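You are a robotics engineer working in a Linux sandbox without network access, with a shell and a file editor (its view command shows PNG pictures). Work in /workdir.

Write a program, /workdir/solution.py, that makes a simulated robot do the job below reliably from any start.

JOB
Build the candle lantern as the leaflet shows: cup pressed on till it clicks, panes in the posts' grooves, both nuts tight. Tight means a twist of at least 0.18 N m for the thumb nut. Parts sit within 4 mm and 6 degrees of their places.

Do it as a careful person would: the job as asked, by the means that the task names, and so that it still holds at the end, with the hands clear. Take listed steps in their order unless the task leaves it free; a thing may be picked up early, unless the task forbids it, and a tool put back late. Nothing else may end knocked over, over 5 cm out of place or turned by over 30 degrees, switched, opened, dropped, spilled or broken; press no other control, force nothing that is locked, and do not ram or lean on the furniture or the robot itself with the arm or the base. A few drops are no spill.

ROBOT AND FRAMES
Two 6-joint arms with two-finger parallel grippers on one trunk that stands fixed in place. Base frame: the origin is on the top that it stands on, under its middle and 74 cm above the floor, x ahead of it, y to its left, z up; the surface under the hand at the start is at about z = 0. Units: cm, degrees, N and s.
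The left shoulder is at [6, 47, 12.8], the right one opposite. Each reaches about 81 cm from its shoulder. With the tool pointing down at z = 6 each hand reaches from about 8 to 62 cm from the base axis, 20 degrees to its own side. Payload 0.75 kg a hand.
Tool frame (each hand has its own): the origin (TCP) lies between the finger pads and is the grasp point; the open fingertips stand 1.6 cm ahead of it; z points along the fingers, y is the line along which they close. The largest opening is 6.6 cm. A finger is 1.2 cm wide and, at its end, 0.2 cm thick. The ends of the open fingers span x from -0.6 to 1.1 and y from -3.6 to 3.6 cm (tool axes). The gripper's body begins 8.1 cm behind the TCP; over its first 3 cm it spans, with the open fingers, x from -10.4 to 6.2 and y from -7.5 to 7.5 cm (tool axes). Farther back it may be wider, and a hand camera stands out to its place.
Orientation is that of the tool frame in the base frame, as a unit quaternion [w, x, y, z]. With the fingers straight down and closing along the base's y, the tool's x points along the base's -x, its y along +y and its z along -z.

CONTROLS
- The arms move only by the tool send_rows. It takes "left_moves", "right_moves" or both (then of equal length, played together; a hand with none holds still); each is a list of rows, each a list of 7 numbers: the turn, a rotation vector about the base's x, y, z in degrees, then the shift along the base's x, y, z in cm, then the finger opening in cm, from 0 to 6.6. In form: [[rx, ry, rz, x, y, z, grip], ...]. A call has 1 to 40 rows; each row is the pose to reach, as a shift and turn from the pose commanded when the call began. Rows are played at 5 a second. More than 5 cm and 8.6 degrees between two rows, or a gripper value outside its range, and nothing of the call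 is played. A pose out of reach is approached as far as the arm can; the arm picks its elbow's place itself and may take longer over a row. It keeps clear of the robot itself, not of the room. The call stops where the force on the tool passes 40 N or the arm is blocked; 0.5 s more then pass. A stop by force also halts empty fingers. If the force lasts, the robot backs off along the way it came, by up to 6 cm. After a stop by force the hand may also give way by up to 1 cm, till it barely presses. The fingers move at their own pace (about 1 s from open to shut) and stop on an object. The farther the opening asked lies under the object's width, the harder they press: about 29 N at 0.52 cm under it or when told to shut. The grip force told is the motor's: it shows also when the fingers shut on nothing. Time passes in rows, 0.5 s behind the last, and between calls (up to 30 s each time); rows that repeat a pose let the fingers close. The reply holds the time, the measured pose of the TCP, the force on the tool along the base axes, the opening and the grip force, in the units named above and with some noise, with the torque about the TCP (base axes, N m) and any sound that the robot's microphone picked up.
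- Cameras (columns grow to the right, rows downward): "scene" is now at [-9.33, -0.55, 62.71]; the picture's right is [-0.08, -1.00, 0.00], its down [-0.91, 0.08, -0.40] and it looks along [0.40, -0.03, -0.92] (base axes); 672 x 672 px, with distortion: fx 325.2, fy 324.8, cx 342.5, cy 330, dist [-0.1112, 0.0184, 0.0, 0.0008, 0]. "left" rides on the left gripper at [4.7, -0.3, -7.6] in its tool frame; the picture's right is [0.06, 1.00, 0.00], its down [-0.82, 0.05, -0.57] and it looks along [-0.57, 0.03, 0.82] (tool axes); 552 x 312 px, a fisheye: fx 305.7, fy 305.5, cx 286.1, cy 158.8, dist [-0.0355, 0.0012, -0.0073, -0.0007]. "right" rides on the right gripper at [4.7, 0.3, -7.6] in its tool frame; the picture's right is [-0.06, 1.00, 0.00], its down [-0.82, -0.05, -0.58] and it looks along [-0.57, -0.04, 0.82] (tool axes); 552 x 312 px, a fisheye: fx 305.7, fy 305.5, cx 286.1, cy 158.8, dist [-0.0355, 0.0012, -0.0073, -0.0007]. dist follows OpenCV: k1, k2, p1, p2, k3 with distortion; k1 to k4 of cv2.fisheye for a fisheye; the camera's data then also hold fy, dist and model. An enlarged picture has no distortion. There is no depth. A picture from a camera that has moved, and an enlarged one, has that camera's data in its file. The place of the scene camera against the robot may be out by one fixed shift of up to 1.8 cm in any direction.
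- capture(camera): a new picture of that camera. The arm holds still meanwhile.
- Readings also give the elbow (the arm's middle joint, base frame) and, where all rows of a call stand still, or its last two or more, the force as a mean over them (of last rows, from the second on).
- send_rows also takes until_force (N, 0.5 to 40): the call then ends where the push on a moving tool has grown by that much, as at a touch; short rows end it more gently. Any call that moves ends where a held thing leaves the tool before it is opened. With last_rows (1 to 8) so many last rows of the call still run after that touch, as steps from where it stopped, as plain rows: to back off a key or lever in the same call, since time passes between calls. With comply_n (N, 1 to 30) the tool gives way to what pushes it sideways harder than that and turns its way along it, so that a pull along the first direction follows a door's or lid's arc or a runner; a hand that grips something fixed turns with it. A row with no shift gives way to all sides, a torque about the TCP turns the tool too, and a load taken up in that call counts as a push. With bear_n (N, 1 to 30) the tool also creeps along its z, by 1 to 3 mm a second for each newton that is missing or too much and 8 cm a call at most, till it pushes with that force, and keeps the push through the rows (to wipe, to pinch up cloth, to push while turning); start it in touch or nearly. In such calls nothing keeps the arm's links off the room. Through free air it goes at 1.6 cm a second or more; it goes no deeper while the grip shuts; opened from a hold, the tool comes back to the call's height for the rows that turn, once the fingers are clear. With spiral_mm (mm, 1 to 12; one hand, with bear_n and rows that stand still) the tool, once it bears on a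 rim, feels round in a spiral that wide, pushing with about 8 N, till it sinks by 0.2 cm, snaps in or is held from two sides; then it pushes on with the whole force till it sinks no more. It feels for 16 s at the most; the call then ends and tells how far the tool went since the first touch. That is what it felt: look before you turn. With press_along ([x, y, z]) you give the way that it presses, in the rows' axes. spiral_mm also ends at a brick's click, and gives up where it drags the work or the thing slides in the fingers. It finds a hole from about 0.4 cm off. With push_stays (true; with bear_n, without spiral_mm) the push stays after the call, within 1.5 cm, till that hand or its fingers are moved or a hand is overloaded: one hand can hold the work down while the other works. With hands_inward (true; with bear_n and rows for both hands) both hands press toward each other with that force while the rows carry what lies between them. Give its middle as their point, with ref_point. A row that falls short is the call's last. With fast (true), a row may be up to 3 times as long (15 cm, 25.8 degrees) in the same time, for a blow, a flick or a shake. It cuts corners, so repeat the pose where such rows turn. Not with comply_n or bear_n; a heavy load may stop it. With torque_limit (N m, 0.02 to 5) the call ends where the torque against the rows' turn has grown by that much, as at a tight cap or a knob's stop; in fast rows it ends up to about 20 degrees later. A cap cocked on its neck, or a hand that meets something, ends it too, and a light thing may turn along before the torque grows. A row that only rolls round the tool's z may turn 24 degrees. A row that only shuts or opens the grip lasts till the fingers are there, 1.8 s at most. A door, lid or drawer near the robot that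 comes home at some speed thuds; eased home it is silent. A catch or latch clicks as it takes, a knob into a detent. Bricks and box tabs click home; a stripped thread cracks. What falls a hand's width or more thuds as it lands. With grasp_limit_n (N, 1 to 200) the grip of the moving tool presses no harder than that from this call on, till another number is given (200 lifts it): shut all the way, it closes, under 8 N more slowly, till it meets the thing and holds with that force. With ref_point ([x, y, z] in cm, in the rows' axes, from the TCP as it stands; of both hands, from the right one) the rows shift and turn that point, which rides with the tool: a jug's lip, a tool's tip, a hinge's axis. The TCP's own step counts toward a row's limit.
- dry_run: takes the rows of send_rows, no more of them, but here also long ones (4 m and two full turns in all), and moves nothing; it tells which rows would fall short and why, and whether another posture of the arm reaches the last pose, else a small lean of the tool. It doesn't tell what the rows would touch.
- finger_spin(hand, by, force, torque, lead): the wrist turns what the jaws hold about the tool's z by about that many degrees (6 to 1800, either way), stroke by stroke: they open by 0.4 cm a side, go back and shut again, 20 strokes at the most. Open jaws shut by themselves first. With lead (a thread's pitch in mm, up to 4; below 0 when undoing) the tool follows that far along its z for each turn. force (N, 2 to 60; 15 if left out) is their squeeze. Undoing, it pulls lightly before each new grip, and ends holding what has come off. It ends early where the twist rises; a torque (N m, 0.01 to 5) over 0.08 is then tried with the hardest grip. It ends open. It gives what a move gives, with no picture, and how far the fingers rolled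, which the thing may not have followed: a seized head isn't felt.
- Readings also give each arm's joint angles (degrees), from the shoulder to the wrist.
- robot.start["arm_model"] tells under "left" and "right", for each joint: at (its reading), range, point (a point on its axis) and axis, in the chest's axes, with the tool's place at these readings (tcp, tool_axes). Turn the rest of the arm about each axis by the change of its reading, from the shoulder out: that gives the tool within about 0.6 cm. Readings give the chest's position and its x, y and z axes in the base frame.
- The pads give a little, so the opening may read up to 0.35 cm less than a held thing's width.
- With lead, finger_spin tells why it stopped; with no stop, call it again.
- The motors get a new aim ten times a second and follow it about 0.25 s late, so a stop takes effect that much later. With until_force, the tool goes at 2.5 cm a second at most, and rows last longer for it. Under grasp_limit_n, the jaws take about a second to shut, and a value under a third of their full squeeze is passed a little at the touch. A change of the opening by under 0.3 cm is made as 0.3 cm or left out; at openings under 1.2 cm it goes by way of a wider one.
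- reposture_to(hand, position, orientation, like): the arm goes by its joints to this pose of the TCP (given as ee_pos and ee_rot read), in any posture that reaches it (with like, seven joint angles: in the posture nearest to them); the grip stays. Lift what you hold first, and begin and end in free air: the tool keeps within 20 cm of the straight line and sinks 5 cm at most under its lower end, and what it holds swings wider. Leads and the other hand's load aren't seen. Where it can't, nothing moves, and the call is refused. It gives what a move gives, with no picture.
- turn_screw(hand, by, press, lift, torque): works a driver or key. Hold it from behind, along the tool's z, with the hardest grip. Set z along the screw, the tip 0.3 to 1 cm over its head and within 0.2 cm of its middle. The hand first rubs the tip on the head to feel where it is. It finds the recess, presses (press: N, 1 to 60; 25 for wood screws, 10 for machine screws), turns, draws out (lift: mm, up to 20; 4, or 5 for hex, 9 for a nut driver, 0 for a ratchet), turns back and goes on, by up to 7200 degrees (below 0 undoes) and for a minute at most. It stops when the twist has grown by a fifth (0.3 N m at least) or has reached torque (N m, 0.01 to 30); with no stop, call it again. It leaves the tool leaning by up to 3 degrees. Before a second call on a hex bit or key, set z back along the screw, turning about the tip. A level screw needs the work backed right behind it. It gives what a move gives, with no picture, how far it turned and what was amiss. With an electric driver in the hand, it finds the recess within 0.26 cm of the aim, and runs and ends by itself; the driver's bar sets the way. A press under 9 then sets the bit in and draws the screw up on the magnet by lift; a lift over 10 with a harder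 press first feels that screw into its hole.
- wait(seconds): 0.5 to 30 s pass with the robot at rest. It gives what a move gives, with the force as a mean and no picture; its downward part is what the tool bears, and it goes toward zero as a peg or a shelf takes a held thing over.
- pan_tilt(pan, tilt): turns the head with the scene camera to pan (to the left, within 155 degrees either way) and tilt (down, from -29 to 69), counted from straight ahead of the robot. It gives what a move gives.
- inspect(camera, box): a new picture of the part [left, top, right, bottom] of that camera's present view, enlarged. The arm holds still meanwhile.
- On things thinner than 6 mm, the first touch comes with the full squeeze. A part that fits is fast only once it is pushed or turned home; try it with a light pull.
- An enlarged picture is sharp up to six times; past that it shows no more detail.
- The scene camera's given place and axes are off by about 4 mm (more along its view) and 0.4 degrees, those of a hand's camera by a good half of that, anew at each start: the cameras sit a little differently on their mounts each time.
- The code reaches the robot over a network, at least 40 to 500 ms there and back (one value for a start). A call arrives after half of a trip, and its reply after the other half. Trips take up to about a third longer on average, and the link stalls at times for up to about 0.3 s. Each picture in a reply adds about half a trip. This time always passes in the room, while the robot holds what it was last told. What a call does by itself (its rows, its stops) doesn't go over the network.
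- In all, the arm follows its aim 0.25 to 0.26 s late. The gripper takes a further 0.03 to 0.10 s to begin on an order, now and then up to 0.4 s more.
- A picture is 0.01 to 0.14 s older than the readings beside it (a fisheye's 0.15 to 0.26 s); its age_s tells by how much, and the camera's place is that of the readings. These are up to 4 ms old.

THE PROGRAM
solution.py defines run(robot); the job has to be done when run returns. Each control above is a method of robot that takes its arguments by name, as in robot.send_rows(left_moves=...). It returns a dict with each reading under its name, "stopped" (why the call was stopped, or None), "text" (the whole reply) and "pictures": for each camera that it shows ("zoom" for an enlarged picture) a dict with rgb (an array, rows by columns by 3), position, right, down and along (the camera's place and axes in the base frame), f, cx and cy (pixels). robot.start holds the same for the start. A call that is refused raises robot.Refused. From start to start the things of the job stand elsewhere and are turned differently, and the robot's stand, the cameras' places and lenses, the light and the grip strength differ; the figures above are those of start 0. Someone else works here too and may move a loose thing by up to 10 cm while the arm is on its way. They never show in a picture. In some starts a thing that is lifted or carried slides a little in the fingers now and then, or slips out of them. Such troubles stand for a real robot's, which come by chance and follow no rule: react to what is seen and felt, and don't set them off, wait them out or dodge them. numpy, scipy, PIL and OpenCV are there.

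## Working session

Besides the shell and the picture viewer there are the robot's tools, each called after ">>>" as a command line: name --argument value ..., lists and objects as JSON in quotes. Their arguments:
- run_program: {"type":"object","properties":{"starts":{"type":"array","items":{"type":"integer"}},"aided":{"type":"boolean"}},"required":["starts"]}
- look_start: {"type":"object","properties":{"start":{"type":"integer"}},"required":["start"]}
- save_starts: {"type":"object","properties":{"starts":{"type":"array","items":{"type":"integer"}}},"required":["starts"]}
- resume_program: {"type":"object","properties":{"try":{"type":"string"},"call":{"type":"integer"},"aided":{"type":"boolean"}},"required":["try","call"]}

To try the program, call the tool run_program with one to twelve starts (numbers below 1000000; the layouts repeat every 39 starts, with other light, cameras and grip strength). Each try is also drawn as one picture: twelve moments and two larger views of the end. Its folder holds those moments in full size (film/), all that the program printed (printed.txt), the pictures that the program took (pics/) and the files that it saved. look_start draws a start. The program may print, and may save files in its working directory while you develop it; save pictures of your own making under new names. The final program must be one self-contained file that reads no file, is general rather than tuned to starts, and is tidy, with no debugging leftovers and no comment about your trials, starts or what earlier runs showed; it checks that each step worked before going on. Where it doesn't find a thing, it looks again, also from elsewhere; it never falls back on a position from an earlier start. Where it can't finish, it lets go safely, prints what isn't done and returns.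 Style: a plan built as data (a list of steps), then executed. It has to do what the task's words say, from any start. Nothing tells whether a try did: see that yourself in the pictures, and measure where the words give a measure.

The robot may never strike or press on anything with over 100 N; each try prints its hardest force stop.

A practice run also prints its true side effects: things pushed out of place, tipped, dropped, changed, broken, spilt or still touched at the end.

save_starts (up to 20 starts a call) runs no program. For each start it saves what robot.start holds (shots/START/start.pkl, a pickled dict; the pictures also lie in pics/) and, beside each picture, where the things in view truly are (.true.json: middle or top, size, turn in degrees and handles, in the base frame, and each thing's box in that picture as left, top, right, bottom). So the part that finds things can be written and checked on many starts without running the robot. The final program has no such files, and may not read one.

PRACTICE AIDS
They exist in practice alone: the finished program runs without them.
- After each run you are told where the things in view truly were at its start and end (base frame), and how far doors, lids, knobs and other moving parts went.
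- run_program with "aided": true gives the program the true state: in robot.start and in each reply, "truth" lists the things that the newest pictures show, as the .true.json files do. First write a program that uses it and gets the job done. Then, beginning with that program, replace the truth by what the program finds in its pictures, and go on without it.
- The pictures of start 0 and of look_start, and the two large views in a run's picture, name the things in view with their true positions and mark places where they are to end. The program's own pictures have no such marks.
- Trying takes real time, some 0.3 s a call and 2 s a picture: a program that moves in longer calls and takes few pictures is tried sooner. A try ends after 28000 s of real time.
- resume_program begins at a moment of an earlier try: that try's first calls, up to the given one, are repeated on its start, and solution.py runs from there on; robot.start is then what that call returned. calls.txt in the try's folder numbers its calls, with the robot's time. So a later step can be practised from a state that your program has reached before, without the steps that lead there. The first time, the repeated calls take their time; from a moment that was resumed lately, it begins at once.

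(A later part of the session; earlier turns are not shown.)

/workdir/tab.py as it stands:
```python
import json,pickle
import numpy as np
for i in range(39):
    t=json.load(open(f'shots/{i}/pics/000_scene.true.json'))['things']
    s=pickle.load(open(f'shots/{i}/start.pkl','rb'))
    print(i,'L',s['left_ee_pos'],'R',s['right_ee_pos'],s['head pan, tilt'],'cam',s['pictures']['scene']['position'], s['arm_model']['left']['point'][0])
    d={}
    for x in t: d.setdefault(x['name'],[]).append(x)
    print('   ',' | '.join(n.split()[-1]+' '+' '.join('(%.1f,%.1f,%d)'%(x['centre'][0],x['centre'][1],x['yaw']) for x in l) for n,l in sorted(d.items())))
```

```bash
cd /workdir; ls -R runs/003_start5; cat runs/003_start5/printed.txt | head -3; cat runs/003_start5/calls.txt; python3 - <<'E'
from PIL import Image
import glob
fs=sorted(glob.glob('runs/003_start5/pics/*zoom*.png'))
print(fs)
W=Image.new('RGB',(1344,1344))
for j,f in enumerate(fs[1:5]):
    W.paste(Image.open(f),((j%2)*672,(j//2)*672))
W.save('pics/leaf.png')
W=Image.new('RGB',(2016,1344))
for j,f in enumerate(fs[5:11]):
    W.paste(Image.open(f),((j%3)*672,(j//3)*672))
W.save('pics/parts.png')
E
```

```text
runs/003_start5:
calls.txt
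film
film.png
pics
printed.txt
solution.py

runs/003_start5/film:
00_0s.png
01_0s.png
02_0s.png
03_0s.png
04_0s.png
05_0s.png
06_1s.png
07_1s.png
08_1s.png
09_1s.png
10_1s.png
11_1s.png

runs/003_start5/pics:
000_left.json
000_left.png
000_right.json
000_right.png
000_scene.json
000_scene.png
001_zoom.json
001_zoom.png
002_zoom.json
002_zoom.png
003_zoom.json
003_zoom.png
004_zoom.json
004_zoom.png
005_zoom.json
005_zoom.png
006_zoom.json
006_zoom.png
007_zoom.json
007_zoom.png
008_zoom.json
008_zoom.png
009_zoom.json
009_zoom.png
010_zoom.json
010_zoom.png
011_zoom.json
011_zoom.png
012_zoom.json
012_zoom.png
['Refused', 'start']
{'position': array([-9.05, -0.76, 62.94]), 'right': array([-0.109, -0.994,  0.   ]), 'down': array([-0.8955,  0.0982, -0.4342]), 'along': array([ 0.4316, -0.0473, -0.9008]), 'f': 1038.4, 'cx': 301.0, 'cy': 887.7, 'age_s': 0.022, 'rgb': (672, 672, 3)}
{'position': array([-9.05, -0.76, 62.94]), 'right': array([-0.109, -0.994,  0.   ]), 'down': array([-0.8955,  0.0982, -0.4342]), 'along': array([ 0.4316, -0.0473, -0.9008]), 'f': 1955.6, 'cx': 559.9, 'cy': 1520.1, 'age_s': 0.032, 'rgb': (672, 672, 3)}
1 0.1 s inspect
2 0.2 s inspect
3 0.3 s inspect
4 0.4 s inspect
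5 0.5 s inspect
6 0.6 s inspect
7 0.7 s inspect
8 0.7 s inspect
9 0.8 s inspect
10 0.9 s inspect
11 1.0 s inspect
12 1.1 s inspect
['runs/003_start5/pics/001_zoom.png', 'runs/003_start5/pics/002_zoom.png', 'runs/003_start5/pics/003_zoom.png', 'runs/003_start5/pics/004_zoom.png', 'runs/003_start5/pics/005_zoom.png', 'runs/003_start5/pics/006_zoom.png', 'runs/003_start5/pics/007_zoom.png', 'runs/003_start5/pics/008_zoom.png', 'runs/003_start5/pics/009_zoom.png', 'runs/003_start5/pics/010_zoom.png', 'runs/003_start5/pics/011_zoom.png', 'runs/003_start5/pics/012_zoom.png']
```

View /workdir/pics/leaf.png

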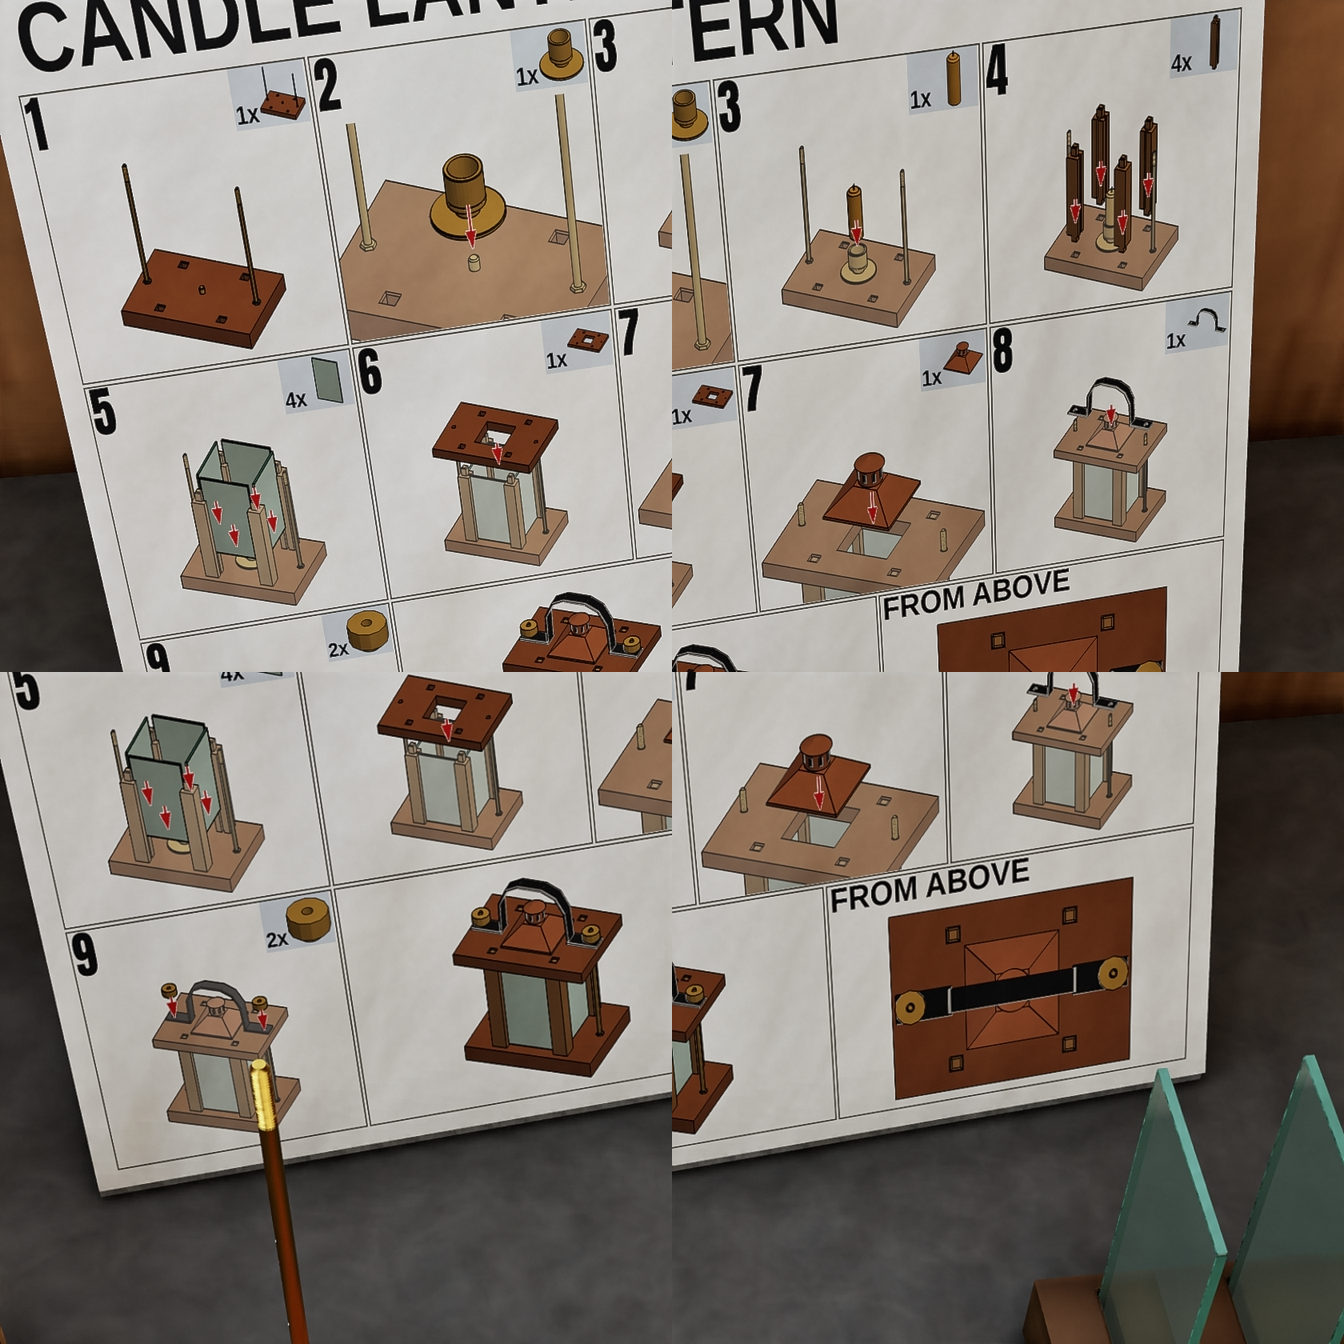

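View /workdir/pics/parts.png

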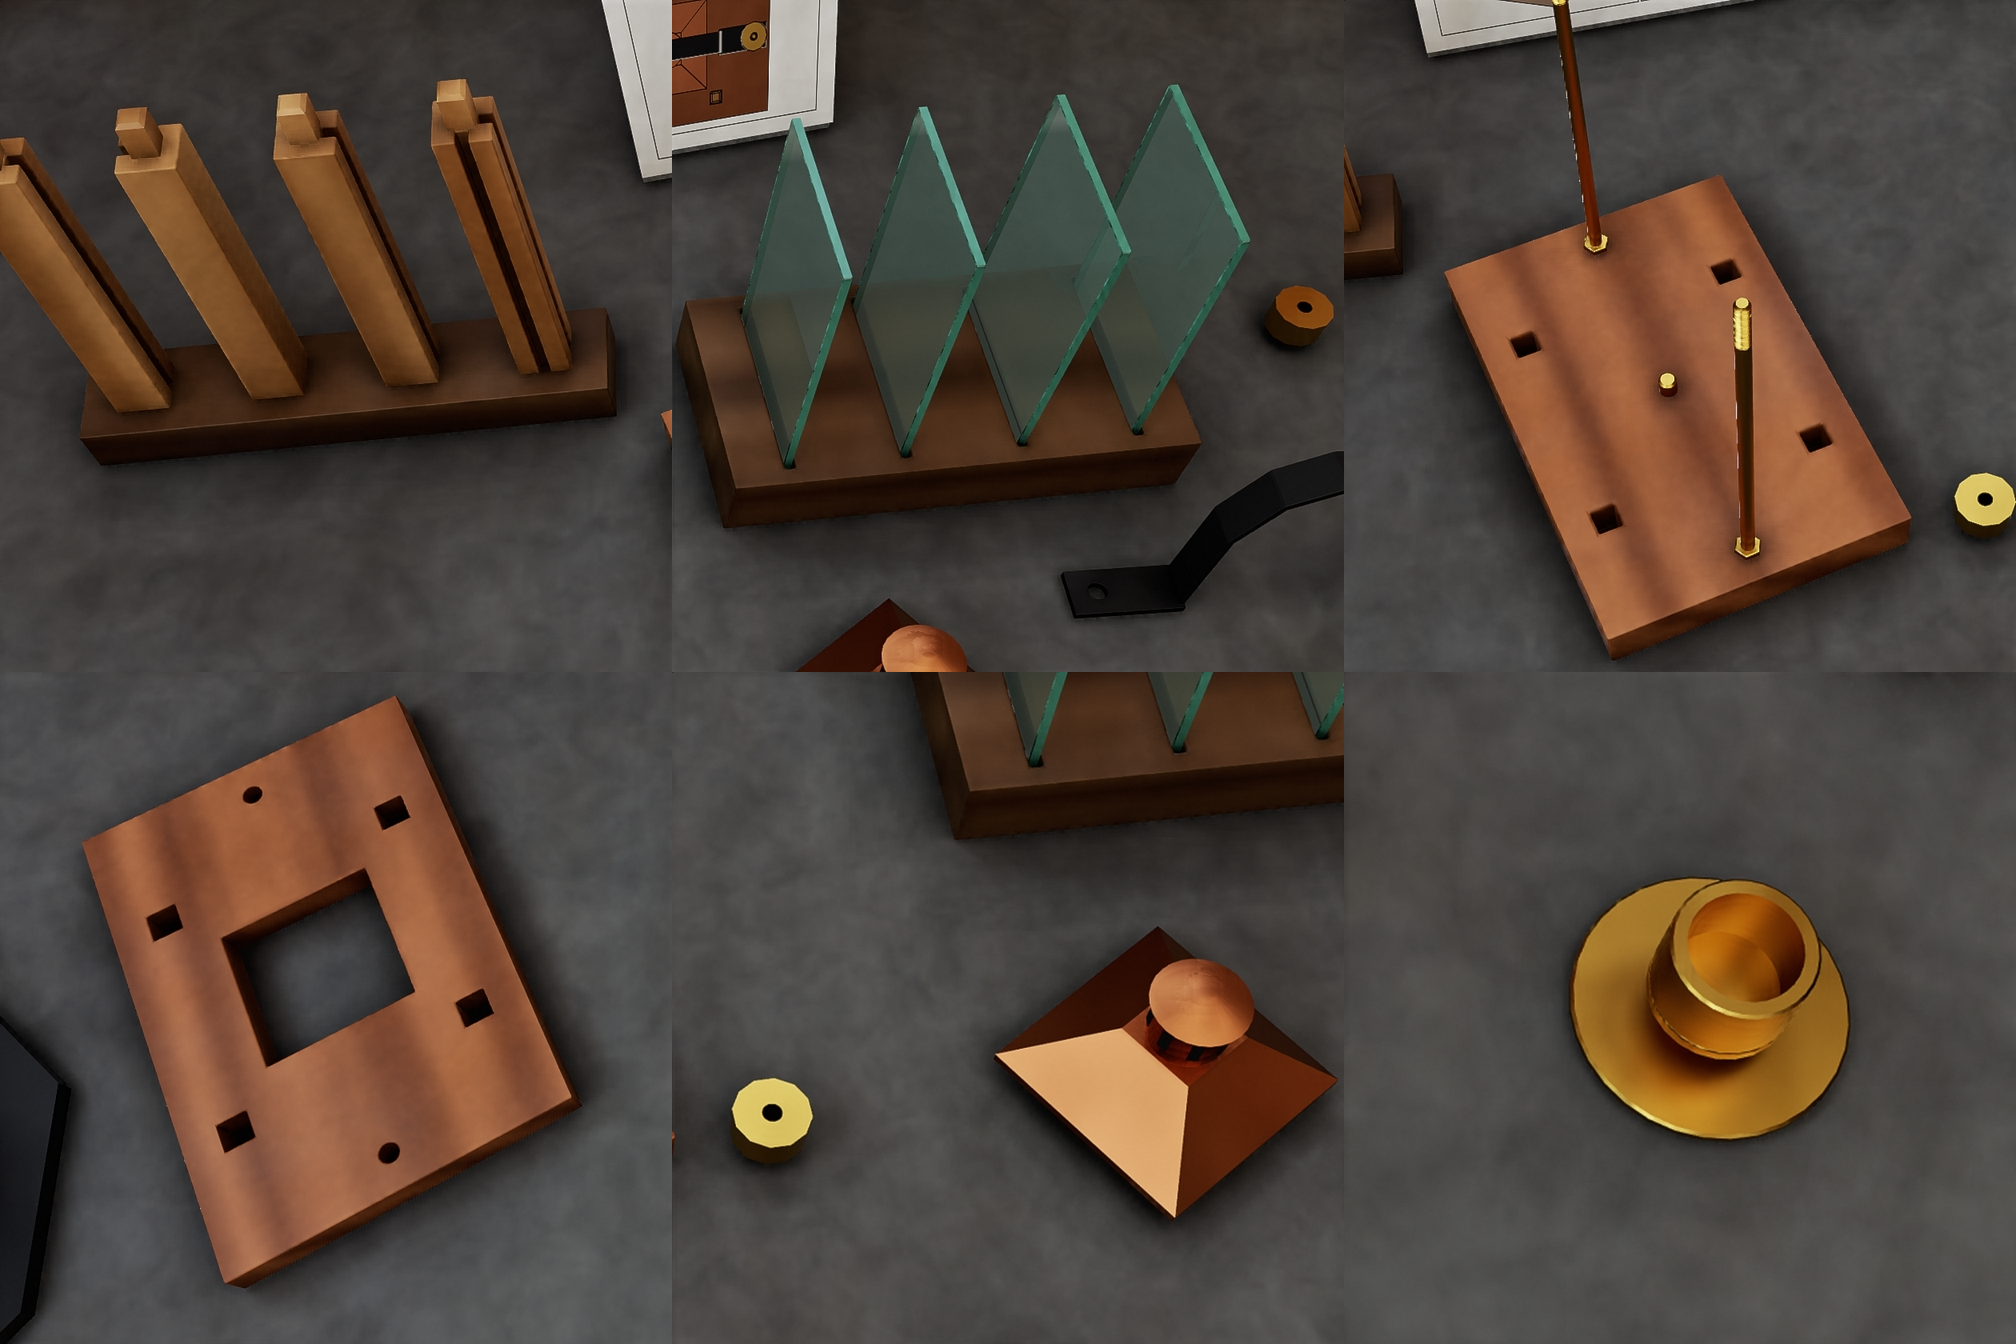

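```bash
cd /workdir
cat > solution.py <<'E'
import numpy as np, cv2, pickle, time
from scipy.spatial.transform import Rotation as Rot
LOG=[]
def run(robot):
    s=robot.start
    def q2R(q): return Rot.from_quat([q[1],q[2],q[3],q[0]]).as_matrix()
    cmd={h:[q2R(s[h+'_ee_rot']),np.array(s[h+'_ee_pos']),6.6] for h in('left','right')}
    def down(yaw,tilt=0):
        return Rot.from_euler('z',yaw,degrees=True).as_matrix()@Rot.from_euler('y',-tilt,degrees=True).as_matrix()@np.diag([-1.,1,-1])
    def go(h,R,p,g=None,hold=0,tag='',**kw):
        R0,p0,g0=cmd[h]; g=g0 if g is None else g
        rv=Rot.from_matrix(R@R0.T).as_rotvec(degrees=True); d=np.array(p)-p0
        n=int(max(1,np.ceil(np.linalg.norm(d)/3),np.ceil(np.linalg.norm(rv)/7)))
        rows=[list(rv*k/n)+list(d*k/n)+[g] for k in range(1,n+1)]
        rows+=[rows[-1]]*hold
        t=time.time()
        r=getattr(robot,'send_rows')(**{h+'_moves':rows},**kw)
        cmd[h]=[R,np.array(p,float),g]
        e=np.array(r[h+'_ee_pos'])-p; er=Rot.from_matrix(q2R(r[h+'_ee_rot'])@R.T).as_rotvec(degrees=True)
        print(tag,h,'t',r['t'],'wall %.1f'%(time.time()-t),'err',e.round(2),er.round(1),'F',r[h+'_ft_force'],r['stopped'],list(r['pictures']))
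        LOG.append((tag,h,R,np.array(p,float),{k:v for k,v in r.items() if k!='pictures'},None))
        return r
    def cap(h,tag=''):
        t=time.time()
        r=robot.capture(camera=h); print('cap wall %.1f'%(time.time()-t))
        LOG.append((tag,h,None,None,{k:v for k,v in r.items() if k!='pictures'},r['pictures']))
        return r
    r=go('left',down(-60),[30,25,28]); print(r['text']); print(r.keys())
    r=go('left',down(-60),[29,8,25]); r=cap('left'); print(r['text'])
    p=np.array([29,8,25.])
    for ax in range(3):
        for sg in (1,-1):
            for k in range(6):
                p[ax]+=0.1*sg
                go('left',down(-60),p.copy(),tag='step%d'%ax)
    r=robot.wait(seconds=2); print(r['text'])
    print(robot.dry_run(left_moves=[[0,0,0,20,-20,0,6.6]])['text'])
    pickle.dump(LOG,open('log.pkl','wb'))
E
```

```text
(no output)
```

>>> run_program --starts '[5]' --aided true

```text
start 5: the program ran to its end; ended at 34 s after 41 calls; force stops 0; side effects: none; picture: runs/004_start5/film.png
truly, at the start (base frame, cm): lantern base middle [31.1, -0.7, 9.5], turned -163.0 degrees; beeswax candle middle [14.0, -1.1, 3.5], turned 154.0 degrees; corner post middle [42.5, 30.4, 8.5], turned -90.0 degrees; glass pane middle [40.5, -24.4, 7.0], turned 0.0 degrees; corner post middle [42.5, 24.8, 8.5], turned 0.0 degrees; glass pane middle [40.5, -29.4, 7.0], turned 0.0 degrees; corner post middle [42.5, 19.2, 8.5], turned -90.0 degrees; glass pane middle [40.5, -34.6, 7.0], turned 0.0 degrees; corner post middle [42.5, 13.6, 8.5], turned 180.0 degrees; glass pane middle [40.5, -39.4, 7.0], turned 0.0 degrees; top frame middle [13.7, 26.9, 0.8], turned -157.0 degrees; copper hood middle [24.9, -26.6, 2.8], turned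 123.0 degrees; strap handle middle [29.8, -45.3, 3.8], turned -92.0 degrees; candle cup middle [12.7, -19.2, 1.7], turned 74.0 degrees; thumb nut middle [24.4, -13.4, 0.8], turned 17.0 degrees; thumb nut middle [43.1, -49.9, 0.8], turned 27.0 degrees
truly, at the end (base frame, cm): lantern base middle [31.1, -0.7, 9.5], turned -163.0 degrees; beeswax candle middle [14.0, -1.1, 3.5], turned 154.0 degrees; corner post middle [42.5, 30.4, 8.5], turned -90.0 degrees; glass pane middle [40.5, -24.4, 7.0], turned 0.0 degrees; corner post middle [42.5, 24.8, 8.5], turned 0.0 degrees; glass pane middle [40.5, -29.4, 7.0], turned 0.0 degrees; corner post middle [42.5, 19.2, 8.5], turned -90.0 degrees; glass pane middle [40.5, -34.6, 7.0], turned 0.0 degrees; corner post middle [42.5, 13.6, 8.5], turned 180.0 degrees; glass pane middle [40.5, -39.4, 7.0], turned 0.0 degrees; top frame middle [13.7, 26.9, 0.8], turned -157.0 degrees; copper hood middle [24.9, -26.6, 2.8], turned 123.0 degrees; strap handle middle [29.8, -45.3, 3.8], turned -92.0 degrees; candle cup middle [12.7, -19.2, 1.7], turned 74.0 degrees; thumb nut middle [24.4, -13.4, 0.8], turned 17.0 degrees; thumb nut middle [43.1, -49.9, 0.8], turned 27.0 degrees
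87] [ 0.9  0.4 -0. ] F [1.3, -0.2, -3.2] None []
step1 left t 20.3 wall 0.4 err [ 0.13 -0.08 -0.73] [ 0.7  0.3 -0. ] F [-3.3, 6.1, -5.9] None []
step1 left t 21.1 wall 0.4 err [ 0.2   0.02 -0.65] [ 0.5  0.2 -0. ] F [-4.1, 7.2, -8.3] None []
step1 left t 21.8 wall 0.4 err [ 0.21  0.08 -0.36] [ 0.3  0.1 -0. ] F [-6.7, 9.5, -7.6] None []
step1 left t 22.6 wall 0.7 err [ 0.21  0.18 -0.35] [ 0.3  0.1 -0. ] F [-4.3, 10.0, -4.7] None []
step2 left t 23.4 wall 0.4 err [ 0.22  0.16 -0.34] [ 0.3 -0.  -0. ] F [-7.1, 11.4, -7.8] None []
step2 left t 24.1 wall 0.4 err [ 0.23  0.14 -0.23] [ 0.1 -0.1 -0. ] F [-6.8, 11.9, -7.1] None []
step2 left t 24.9 wall 0.4 err [ 0.22  0.16 -0.3 ] [ 0.3 -0.  -0. ] F [-7.0, 10.8, -8.1] None []
step2 left t 25.6 wall 0.4 err [ 0.25  0.09 -0.25] [ 0.1 -0.1 -0. ] F [-7.4, 11.7, -7.3] None []
step2 left t 26.4 wall 0.4 err [ 0.24  0.1  -0.34] [ 0.1 -0.1 -0. ] F [-4.5, 8.4, -5.4] None []
step2 left t 27.2 wall 0.4 err [ 0.21  0.13 -0.25] [ 0.1 -0.1  0.2] F [-7.6, 11.5, -6.5] None []
step2 left t 27.9 wall 0.7 err [ 0.21  0.11 -0.16] [ 0.1 -0.1  0.2] F [-4.9, 8.8, -4.2] None []
step2 left t 28.7 wall 0.4 err [ 0.25  0.03 -0.07] [-0.1 -0.1  0.1] F [1.6, -1.5, 2.1] None []
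step2 left t 29.5 wall 0.4 err [0.25 0.02 0.01] [-0.1 -0.1  0.1] F [1.7, -2.7, 2.8] None []
step2 left t 30.2 wall 0.4 err [ 0.27 -0.02  0.03] [-0.1 -0.2  0.1] F [3.6, -4.0, 5.2] None []
step2 left t 31.0 wall 0.4 err [ 0.24 -0.03 -0.11] [-0.1 -0.1  0.1] F [3.0, -5.4, 4.9] None []
step2 left t 31.8 wall 0.4 err [ 0.24 -0.04 -0.09] [-0.1 -0.1  0.1] F [3.2, -6.3, 4.9] None []
t: 34.3
left_ee_pos: [29.23, 7.97, 24.86]
left_ee_rot: [0.0, 0.499, 0.866, 0.001]
left_ft_force: [2.6, -4.9, 4.9]
left_mean force: [3.13, -5.17, 4.99]
left_moment: [0.21, 0.06, 0.05]
left_grip_width: 6.6
left_grip_force: 0.0
left_joint angles: [59.3, 20.4, 0.0, 58.1, -0.1, 101.5, -0.7]
left_elbow: [14.19, 33.21, 38.81]
right_ee_pos: [36.81, -44.19, 31.66]
right_ee_rot: [-0.005, -0.001, 1.0, -0.003]
right_ft_force: [0.5, 0.3, 0.6]
right_mean force: [0.65, -0.13, 1.33]
right_moment: [0.0, 0.15, 0.01]
right_grip_width: 6.6
right_grip_force: 0.1
right_joint angles: [5.4, -6.8, 0.0, 80.7, -0.2, 106.8, 5.1]
right_elbow: [8.31, -46.8, 43.3]
chest position: [0.0, 0.02, 12.8]
chest axes: [[1.0, 0.0, 0.0], [0.0, 1.0, 0.0], [0.0, 0.0, 1.0]]
head pan, tilt: [-6.3, 64.3]
left hand would fall short: row 1 (row 1: the arm is stretched; short by 22.1 cm and 0.0 degrees; no clear posture reaches the last pose from here)
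```

```bash
cd /workdir; ls runs/004_start5 runs/004_start5/pics; grep -v '^right_\|^chest\|^head' runs/004_start5/printed.txt | head -48 | cut -c1-400
```

```text
runs/004_start5:
calls.txt
film
film.png
log.pkl
pics
printed.txt
solution.py

runs/004_start5/pics:
000_left.json
000_left.png
000_right.json
000_right.png
000_scene.json
000_scene.png
003_left.json
003_left.png
 left t 2.4 wall 1.3 err [ 0.07  0.17 -0.06] [-0.2  0.1  0.3] F [-6.1, 5.4, -6.7] None []
t: 2.4
left_ee_pos: [30.07, 25.17, 27.94]
left_ee_rot: [0.0, 0.498, 0.867, -0.002]
left_ft_force: [-6.1, 5.4, -6.7]
left_moment: [-0.14, -0.15, 0.02]
left_grip_width: 6.6
left_grip_force: 0.0
left_joint angles: [42.0, -5.9, 0.0, 87.0, 0.2, 98.9, -17.8]
left_elbow: [8.09, 45.11, 43.32]
left joints allow a turn about the tool's z of: [150.0, -190.0]
dict_keys(['stopped', 'text', 't', 'left_ee_pos', 'left_ee_rot', 'left_ft_force', 'left_moment', 'left_grip_width', 'left_grip_force', 'left_joint angles', 'left_elbow', 'right_ee_pos', 'right_ee_rot', 'right_ft_force', 'right_moment', 'right_grip_width', 'right_grip_force', 'right_joint angles', 'right_elbow', "left joints allow a turn about the tool's z of", 'chest position', 'chest axes', 'head
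 left t 4.2 wall 0.9 err [-0.08  0.27 -0.33] [ 0.1  0.1 -0.1] F [-7.4, 11.5, -6.4] None []
cap wall 0.8
taken
step0 left t 5.0 wall 0.4 err [-0.11  0.17 -0.25] [ 0.1  0.1 -0.1] F [-7.5, 11.2, -7.2] None []
step0 left t 5.8 wall 0.4 err [-0.15  0.07 -0.28] [ 0.1  0.1 -0.1] F [-8.0, 12.1, -7.6] None []
step0 left t 6.5 wall 0.7 err [-0.17  0.08 -0.21] [ 0.1  0.1 -0. ] F [-7.4, 11.4, -7.8] None []
step0 left t 7.3 wall 0.4 err [-0.1   0.08 -0.21] [ 0.1  0.1 -0. ] F [-8.4, 12.6, -7.5] None []
step0 left t 8.1 wall 0.4 err [-0.11 -0.03 -0.22] [ 0.1  0.1 -0. ] F [-7.6, 12.4, -7.9] None []
step0 left t 8.8 wall 0.4 err [-0.16 -0.01 -0.22] [ 0.1 -0.1 -0. ] F [-7.7, 12.2, -6.6] None []
step0 left t 9.6 wall 0.4 err [-0.03 -0.05 -0.21] [ 0.1 -0.1 -0. ] F [-7.4, 12.6, -7.1] None []
step0 left t 10.3 wall 0.4 err [ 0.07 -0.06 -0.21] [ 0.1 -0.1 -0. ] F [-6.8, 10.9, -7.3] None []
step0 left t 11.1 wall 0.4 err [ 0.18 -0.06 -0.2 ] [ 0.1 -0.1 -0. ] F [-3.6, 7.9, -2.9] None []
step0 left t 11.9 wall 0.7 err [ 0.25 -0.06 -0.23] [ 0.1 -0.1  0.1] F [3.8, -7.4, 5.3] None []
step0 left t 12.6 wall 0.5 err [ 0.33 -0.07 -0.31] [ 0.3 -0.   0.1] F [5.2, -6.6, 4.8] None []
step0 left t 13.4 wall 0.5 err [ 0.28 -0.13 -0.4 ] [0.3 0.1 0.1] F [6.4, -8.9, 5.6] None []
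step1 left t 14.2 wall 0.4 err [ 0.25 -0.19 -0.55] [0.5 0.1 0.1] F [5.8, -12.3, 5.1] None []
step1 left t 14.9 wall 0.4 err [ 0.2  -0.2  -0.84] [0.9 0.4 0.1] F [7.8, -14.4, 6.1] None []
step1 left t 15.7 wall 0.4 err [ 0.19 -0.26 -0.97] [0.9 0.4 0.1] F [8.4, -15.5, 6.2] None []
step1 left t 16.5 wall 0.4 err [ 0.19 -0.35 -0.97] [0.9 0.4 0.1] F [7.7, -14.5, 5.0] None []
step1 left t 17.2 wall 0.7 err [ 0.15 -0.37 -0.88] [ 0.8  0.3 -0. ] F [7.7, -15.1, 5.9] None []
step1 left t 18.0 wall 0.4 err [ 0.09 -0.38 -0.89] [ 0.9  0.4 -0. ] F [8.0, -15.2, 6.2] None []
step1 left t 18.8 wall 0.4 err [ 0.1  -0.26 -0.89] [ 0.9  0.4 -0. ] F [7.8, -12.2, 5.2] None []
step1 left t 19.5 wall 0.4 err [ 0.1  -0.15 -0.87] [ 0.9  0.4 -0. ] F [1.3, -0.2, -3.2] None []
step1 left t 20.3 wall 0.4 err [ 0.13 -0.08 -0.73] [ 0.7  0.3 -0. ] F [-3.3, 6.1, -5.9] None []
step1 left t 21.1 wall 0.4 err [ 0.2   0.02 -0.65] [ 0.5  0.2 -0. ] F [-4.1, 7.2, -8.3] None []
step1 left t 21.8 wall 0.4 err [ 0.21  0.08 -0.36] [ 0.3  0.1 -0. ] F [-6.7, 9.5, -7.6] None []
step1 left t 22.6 wall 0.7 err [ 0.21  0.18 -0.35] [ 0.3  0.1 -0. ] F [-4.3, 10.0, -4.7] None []
step2 left t 23.4 wall 0.4 err [ 0.22  0.16 -0.34] [ 0.3 -0.  -0. ] F [-7.1, 11.4, -7.8] None []
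step2 left t 24.1 wall 0.4 err [ 0.23  0.14 -0.23] [ 0.1 -0.1 -0. ] F [-6.8, 11.9, -7.1] None []
step2 left t 24.9 wall 0.4 err [ 0.22  0.16 -0.3 ] [ 0.3 -0.  -0. ] F [-7.0, 10.8, -8.1] None []
step2 left t 25.6 wall 0.4 err [ 0.25  0.09 -0.25] [ 0.1 -0.1 -0. ] F [-7.4, 11.7, -7.3] None []
step2 left t 26.4 wall 0.4 err [ 0.24  0.1  -0.34] [ 0.1 -0.1 -0. ] F [-4.5, 8.4, -5.4] None []
step2 left t 27.2 wall 0.4 err [ 0.21  0.13 -0.25] [ 0.1 -0.1  0.2] F [-7.6, 11.5, -6.5] None []
step2 left t 27.9 wall 0.7 err [ 0.21  0.11 -0.16] [ 0.1 -0.1  0.2] F [-4.9, 8.8, -4.2] None []
step2 left t 28.7 wall 0.4 err [ 0.25  0.03 -0.07] [-0.1 -0.1  0.1] F [1.6, -1.5, 2.1] None []
step2 left t 29.5 wall 0.4 err [0.25 0.02 0.01] [-0.1 -0.1  0.1] F [1.7, -2.7, 2.8] None []
```

View /workdir/runs/004_start5/film.png

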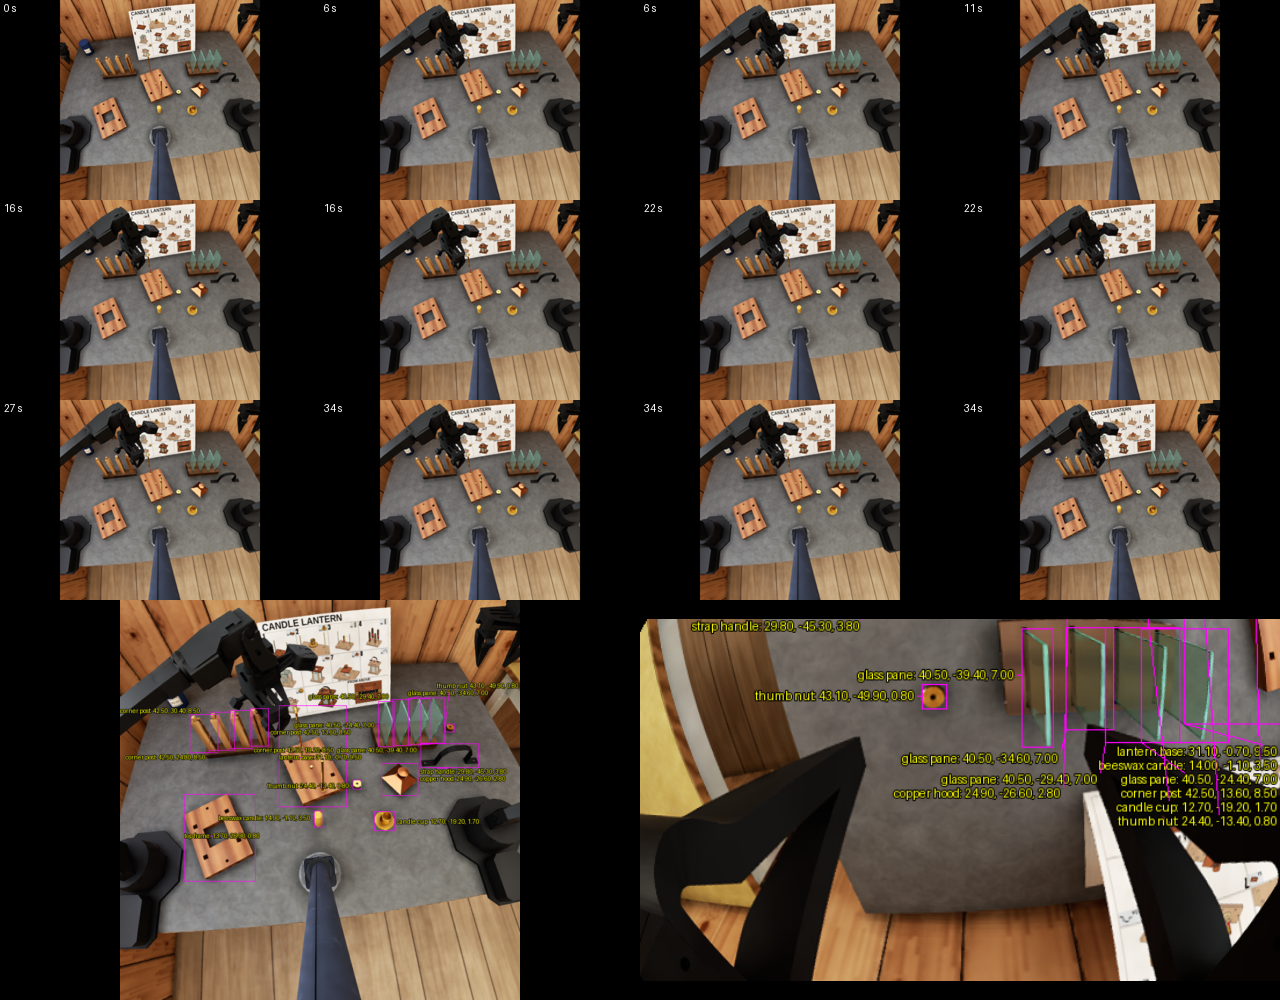

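```bash
cd /workdir; cat > kin0.py <<'E'
import numpy as np, pickle
from scipy.spatial.transform import Rotation as Rot
def q2R(q): return Rot.from_quat([q[1],q[2],q[3],q[0]]).as_matrix()
class Kin:
    def __init__(s,start,h):
        m=start['arm_model'][h]; idx=[0,1,3,4,5,6]
        s.at=np.radians(np.array(m['at'])[idx]); s.pt=np.array(m['point'])[idx]+[0,0,12.8]
        s.ax=np.array(m['axis'])[idx]; s.ax/=np.linalg.norm(s.ax,axis=1)[:,None]
        s.tcp=np.array(m['tcp'])+[0,0,12.8]; s.R=Rot.from_matrix(np.array(m['tool_axes']).T).as_matrix()
        s.rng=np.radians(np.array(m['range'])[idx])
    def fk(s,q,jac=False):
        R=np.eye(3); t=np.zeros(3); A=[];P=[]
        for i in range(6):
            A.append(R@s.ax[i]); P.append(R@s.pt[i]+t)
            Ri=Rot.from_rotvec(s.ax[i]*(q[i]-s.at[i])).as_matrix()
            t=R@(s.pt[i]-Ri@s.pt[i])+t; R=R@Ri
        p=R@s.tcp+t; R=R@s.R
        if not jac: return R,p
        A=np.array(A);P=np.array(P)
        return R,p,np.vstack([np.cross(A,p-P).T,A.T])
    def ik(s,R,p,q):
        q=q.copy()
        for _ in range(30):
            R1,p1,J=s.fk(q,True)
            e=np.r_[p-p1,Rot.from_matrix(R@R1.T).as_rotvec()]
            d=np.linalg.solve(J,e); q+=d*min(1,0.3/np.abs(d).max()) if np.abs(d).max()>0 else 0
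            if np.abs(d).max()<1e-7: break
        return q
def jq(r,h): return np.radians(np.array(r[h+'_joint angles'])[[0,1,3,4,5,6]])
E
python3 - <<'E'
from kin0 import *
np.set_printoptions(precision=2,suppress=True,linewidth=200)
s=pickle.load(open('shots/5/start.pkl','rb')); K=Kin(s,'left')
L=pickle.load(open('runs/004_start5/log.pkl','rb'))
for tag,h,R,p,r,pic in L:
    if R is None: print(r.keys()); continue
    q=jq(r,h); qm=K.ik(q2R(r[h+'_ee_rot']),np.array(r[h+'_ee_pos']),q); qc=K.ik(R,p,q)
    _,_,J=K.fk(qm,True); J[:3]/=100
    tau=J.T@np.r_[r[h+'_ft_force'],r[h+'_moment']]
    print(tag,'qc',np.degrees(qc)[[0,1,2,4]],'qm',np.degrees(qm)[[0,1,2,4]],'e',np.degrees(qm-qc),'tau',tau)
E
```

```text
 qc [42.51 -5.71 86.65 99.1 ] qm [42.07 -5.88 86.95 98.92] e [-0.44 -0.17  0.3   0.23 -0.18 -0.15] tau [0.01 0.74 3.03 0.01 1.42 0.02]
 qc [ 59.46  20.09  58.3  101.66] qm [ 59.35  19.34  60.09 100.71] e [-0.11 -0.75  1.79  0.06 -0.94 -0.2 ] tau [ 0.31  1.05  3.66  0.18  2.52 -0.08]
dict_keys(['stopped', 'text', 'taken', 'truth'])
step0 qc [ 59.35  20.22  58.1  101.72] qm [ 59.34  19.68  59.42 101.05] e [-0.01 -0.54  1.32  0.06 -0.68 -0.1 ] tau [ 0.39  1.42  3.82  0.25  2.46 -0.05]
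step0 qc [ 59.25  20.35  57.9  101.79] qm [ 59.34  19.95  59.06 101.13] e [ 0.09 -0.4   1.16  0.06 -0.66  0.  ] tau [0.31 1.51 4.1  0.24 2.69 0.02]
step0 qc [ 59.14  20.48  57.7  101.86] qm [ 59.25  20.07  58.74 101.33] e [ 0.11 -0.41  1.04  0.06 -0.53  0.12] tau [0.23 1.66 3.97 0.18 2.47 0.01]
step0 qc [ 59.03  20.61  57.5  101.94] qm [ 59.06  20.28  58.41 101.45] e [ 0.03 -0.32  0.91  0.06 -0.49  0.04] tau [ 0.33  1.34  4.09  0.2   2.77 -0.  ]
step0 qc [ 58.92  20.74  57.3  102.01] qm [ 59.04  20.63  57.89 101.62] e [ 0.11 -0.11  0.59  0.06 -0.39  0.12] tau [0.06 1.69 4.19 0.1  2.74 0.01]
step0 qc [ 58.81  20.87  57.09 102.08] qm [ 59.04  20.61  57.92 101.57] e [ 0.22 -0.25  0.82 -0.1  -0.51  0.2 ] tau [0.12 1.02 3.7  0.12 2.62 0.02]
step0 qc [ 58.92  20.74  57.3  102.01] qm [ 59.03  20.75  57.69 101.66] e [ 0.11  0.01  0.4  -0.1  -0.35  0.09] tau [-0.07  1.24  3.88  0.06  2.68 -0.  ]
step0 qc [ 59.03  20.61  57.5  101.94] qm [ 59.04  20.77  57.66 101.67] e [ 0.01  0.16  0.16 -0.1  -0.27 -0.01] tau [ 0.15  1.6   3.75  0.14  2.37 -0.05]
step0 qc [ 59.14  20.48  57.7  101.86] qm [ 59.03  20.78  57.61 101.7 ] e [-0.11  0.31 -0.09 -0.1  -0.17 -0.13] tau [-0.41  0.21  1.98 -0.08  1.64 -0.04]
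step0 qc [ 59.25  20.35  57.9  101.79] qm [ 59.06  20.73  57.76 101.61] e [-0.19  0.38 -0.14 -0.1  -0.18 -0.11] tau [ 0.27 -1.25 -2.55  0.18 -1.48 -0.02]
step0 qc [ 59.35  20.22  58.1  101.72] qm [ 59.11  20.82  57.77 101.66] e [-0.25  0.6  -0.33 -0.15 -0.06 -0.18] tau [-0.47 -1.03 -2.41 -0.12 -1.49 -0.02]
step0 qc [ 59.46  20.09  58.3  101.66] qm [ 59.28  20.8   57.98 101.58] e [-0.18  0.71 -0.32 -0.09 -0.08 -0.1 ] tau [-0.38 -1.01 -2.94 -0.12 -1.93 -0.05]
step1 qc [ 59.4   19.88  58.63 101.54] qm [ 59.31  20.74  58.37 101.4 ] e [-0.09  0.86 -0.26 -0.13 -0.13 -0.02] tau [ 0.57 -0.54 -3.22  0.32 -2.49  0.02]
step1 qc [ 59.33  19.66  58.96 101.42] qm [ 59.29  20.79  58.85 101.38] e [-0.04  1.13 -0.1  -0.11 -0.05  0.04] tau [ 0.33 -0.66 -3.91  0.18 -3.   -0.03]
step1 qc [ 59.27  19.45  59.28 101.31] qm [ 59.28  20.63  59.35 101.04] e [ 0.01  1.19  0.07 -0.11 -0.27  0.09] tau [ 0.31 -0.6  -4.18  0.18 -3.27  0.01]
step1 qc [ 59.2   19.24  59.61 101.2 ] qm [ 59.27  20.61  59.38 101.03] e [ 0.07  1.38 -0.22 -0.11 -0.17  0.15] tau [ 0.38 -0.2  -3.66  0.23 -3.04 -0.02]
step1 qc [ 59.14  19.03  59.93 101.09] qm [ 59.29  20.35  59.62 100.96] e [ 0.15  1.32 -0.31 -0.17 -0.13  0.12] tau [ 0.48 -0.56 -4.02  0.28 -3.17  0.02]
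step1 qc [ 59.07  18.82  60.24 100.98] qm [ 59.27  20.16  59.92 100.94] e [ 0.2   1.34 -0.32 -0.11 -0.04  0.18] tau [ 0.44 -0.64 -4.13  0.22 -3.18 -0.03]
step1 qc [ 59.14  19.03  59.93 101.09] qm [ 59.25  20.13  59.97 100.92] e [ 0.11  1.11  0.04 -0.11 -0.17  0.09] tau [-0.2  -0.49 -3.44 -0.05 -2.65 -0.01]
step1 qc [ 59.2   19.24  59.61 101.2 ] qm [ 59.24  20.12  59.95 100.95] e [ 0.04  0.88  0.34 -0.11 -0.25  0.01] tau [-0.45  1.45  0.73 -0.18 -0.26 -0.01]
step1 qc [ 59.27  19.45  59.28 101.31] qm [ 59.23  20.06  59.76 100.94] e [-0.04  0.61  0.48 -0.12 -0.37 -0.06] tau [-0.16  1.7   2.58 -0.03  1.2   0.03]
step1 qc [ 59.33  19.66  58.96 101.42] qm [ 59.14  20.05  59.62 100.94] e [-0.2   0.39  0.67 -0.08 -0.49 -0.21] tau [-0.07  2.57  3.42 -0.07  1.41 -0.01]
step1 qc [ 59.4   19.88  58.63 101.54] qm [ 59.16  20.06  59.04 101.25] e [-0.24  0.19  0.41 -0.09 -0.29 -0.26] tau [0.38 1.85 3.68 0.11 2.1  0.02]
step1 qc [ 59.46  20.09  58.3  101.66] qm [ 59.16  20.07  59.01 101.27] e [-0.31 -0.02  0.72 -0.09 -0.38 -0.32] tau [-0.64  0.82  2.9  -0.32  2.12 -0.01]
step2 qc [ 59.46  20.14  58.02 101.88] qm [ 59.18  20.09  58.76 101.4 ] e [-0.28 -0.05  0.74 -0.15 -0.48 -0.31] tau [ 0.1   1.71  3.98 -0.01  2.46  0.01]
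step2 qc [ 59.46  20.2   57.74 102.1 ] qm [ 59.17  20.12  58.31 101.67] e [-0.3  -0.08  0.57 -0.1  -0.44 -0.32] tau [-0.13  1.33  3.78 -0.1   2.52  0.01]
step2 qc [ 59.46  20.25  57.46 102.33] qm [ 59.18  20.21  58.11 101.93] e [-0.28 -0.04  0.65 -0.15 -0.4  -0.31] tau [0.19 1.87 3.94 0.05 2.34 0.02]
step2 qc [ 59.46  20.31  57.18 102.55] qm [ 59.18  20.35  57.61 102.14] e [-0.29  0.04  0.43 -0.1  -0.41 -0.31] tau [ 0.14  1.35  3.79 -0.    2.51  0.02]
step2 qc [ 59.46  20.36  56.9  102.78] qm [ 59.18  20.32  57.64 102.15] e [-0.28 -0.05  0.74 -0.1  -0.63 -0.3 ] tau [-0.19  1.07  2.69 -0.15  1.7  -0.01]
step2 qc [ 59.46  20.42  56.61 103.01] qm [ 59.19  20.32  57.26 102.52] e [-0.27 -0.11  0.65 -0.1  -0.49 -0.14] tau [0.26 1.01 3.56 0.09 2.54 0.02]
step2 qc [ 59.46  20.36  56.9  102.78] qm [ 59.21  20.35  57.22 102.52] e [-0.26 -0.01  0.33 -0.1  -0.26 -0.12] tau [-0.14  0.7   2.66 -0.08  2.07 -0.  ]
step2 qc [ 59.46  20.31  57.18 102.55] qm [ 59.2   20.44  57.12 102.39] e [-0.27  0.13 -0.07 -0.06 -0.17 -0.18] tau [-0.26 -0.47 -0.69 -0.18 -0.21 -0.01]
step2 qc [ 59.46  20.25  57.46 102.33] qm [ 59.2   20.45  57.14 102.35] e [-0.26  0.2  -0.32 -0.06  0.03 -0.17] tau [-0.07 -0.64 -1.02 -0.07 -0.41  0.04]
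step2 qc [ 59.46  20.2   57.74 102.1 ] qm [ 59.23  20.43  57.33 102.09] e [-0.23  0.23 -0.42 -0.11 -0.02 -0.16] tau [-0.46 -1.46 -2.   -0.26 -0.81 -0.01]
step2 qc [ 59.46  20.14  58.02 101.88] qm [ 59.25  20.37  57.88 101.69] e [-0.22  0.23 -0.14 -0.06 -0.19 -0.13] tau [ 0.07 -1.27 -2.09  0.03 -1.03  0.01]
step2 qc [ 59.46  20.09  58.3  101.66] qm [ 59.25  20.35  58.07 101.52] e [-0.21  0.26 -0.23 -0.06 -0.13 -0.12] tau [ 0.2  -1.15 -2.2   0.05 -1.19  0.01]
```

```bash
cd /workdir; cat > explib.py <<'E'
import numpy as np, cv2, pickle, time
from kin0 import *
def down(yaw,tilt=0,roll=0):
    return (Rot.from_euler('z',yaw,degrees=True)*Rot.from_euler('y',-tilt,degrees=True)).as_matrix()@np.diag([-1.,1,-1])@Rot.from_euler('z',roll,degrees=True).as_matrix()
class X:
    def __init__(s,robot):
        s.r=robot; st=robot.start; s.LOG=[]; s.last=st
        s.cmd={h:[q2R(st[h+'_ee_rot']),np.array(st[h+'_ee_pos']),6.6] for h in('left','right')}
        s.K={h:Kin(st,h) for h in s.cmd}
    def go(s,h,R=None,p=None,g=None,hold=0,tag='',step=3,quiet=False,**kw):
        R0,p0,g0=s.cmd[h]; g=g0 if g is None else g; R=R0 if R is None else R; p=p0 if p is None else np.array(p,float)
        rv=Rot.from_matrix(R@R0.T).as_rotvec(degrees=True); d=p-p0
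        n=int(max(1,np.ceil(np.linalg.norm(d)/step),np.ceil(np.linalg.norm(rv)/7)))
        rows=[list(rv*k/n)+list(d*k/n)+[g] for k in range(1,n+1)]
        rows+=[rows[-1]]*hold
        r=s.r.send_rows(**{h+'_moves':rows},**kw); s.last=r
        s.cmd[h]=[R,p.copy(),g]
        e=np.array(r[h+'_ee_pos'])-p; er=Rot.from_matrix(q2R(r[h+'_ee_rot'])@R.T).as_rotvec(degrees=True)
        if not quiet: print(tag,h,'t',r['t'],'p',p.round(2),'err',e.round(2),er.round(1),'F',r[h+'_ft_force'],'g',r[h+'_grip_width'],r[h+'_grip_force'],r['stopped'],r.get('sound',''))
        s.LOG.append((tag,h,R,p.copy(),{k:v for k,v in r.items() if k!='pictures'},None))
        return r
    def cap(s,h,tag='',box=None):
        r=s.r.capture(camera=h) if box is None else s.r.inspect(camera=h,box=[int(b) for b in box])
        s.LOG.append((tag,h,None,box,dict(s.last,pictures=None,truth=r.get('truth')),list(r['pictures'].values())[0]))
        return r
    def view(s,h,target,dist,yaw,tilt=0,roll=0,tag='',z=2,g=None):
        R=down(yaw,tilt,roll); al=R@[-0.57,0,0.82]
        p=np.array(target)-dist*al-R@[4.7,0,-7.6]
        s.go(h,R,p,g,hold=2,tag=tag); s.cap(h,tag)
        if z: s.cap(h,tag,[286-276/z,158-156/z,286+276/z,158+156/z])
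    def save(s): pickle.dump(s.LOG,open('log.pkl','wb'))
E
cat > solution.py <<'E'
import sys; sys.path.insert(0,'/workdir')
from explib import *
def run(robot):
    x=X(robot)
    x.go('left',p=[35,35,30])
    x.view('left',[42.5,24.8,15.5],15,-30,tag='post')
    x.view('left',[42.5,19.2,15.5],15,-30,-25,tag='post')
    x.go('left',down(-40),[25,30,26])
    x.view('left',[42.5,24.8,15],17,-10,40,tag='postside')
    x.view('left',[42.5,24.8,2],24,-10,10,tag='postfoot')
    x.go('left',down(-60),[22,22,26])
    x.view('left',[13.7,26.9,1.6],24,-60,-25,tag='frame',z=0)
    x.view('left',[13.7,26.9,1.6],22,-20,0,tag='frame',z=0)
    x.go('left',down(-60),[22,18,28])
    for yaw,tilt,d in((-60,0,34),(-60,-15,36),(-100,-10,36),(-20,-10,36),(-60,20,30)):
        x.view('left',[31.1,-0.7,2.4],d,yaw,tilt,tag='base')
    x.go('left',down(-60),[22,25,30])
    x.view('right',[40.5,-32,12],22,20,0,tag='pane')
    x.go('right',down(50),[22,-28,26])
    x.view('right',[31.1,-0.7,2.4],34,50,0,tag='base')
    x.view('right',[31.1,-0.7,2.4],34,70,15,tag='base')
    x.go('right',down(50),[20,-28,26])
    x.view('right',[24.4,-13.4,1],16,50,0,tag='nut',z=4)
    x.go('right',down(50),[20,-28,20])
    x.view('right',[12.7,-19.2,2],16,70,10,tag='cup',z=3)
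    x.view('right',[14,-1.1,4],20,70,20,tag='candle',z=2)
    x.go('right',down(50),[20,-28,24])
    # gripper from the scene camera
    for yaw in (0,90,180):
        x.go('right',down(yaw),[20,-12,26]); x.cap('scene','grip',[270,60,590,380])
    x.go('right',down(90),[20,-12,26]); x.go('right',down(0),[20,-12,26])
    x.view('left',[20,-12,32],32,-90,50,tag='gripside')
    x.go('right',down(90),[20,-12,26],g=2); x.cap('left','gripside'); x.cap('left','gripside',[148,80,424,236])
    x.save()
E
```

```text
(no output)
```

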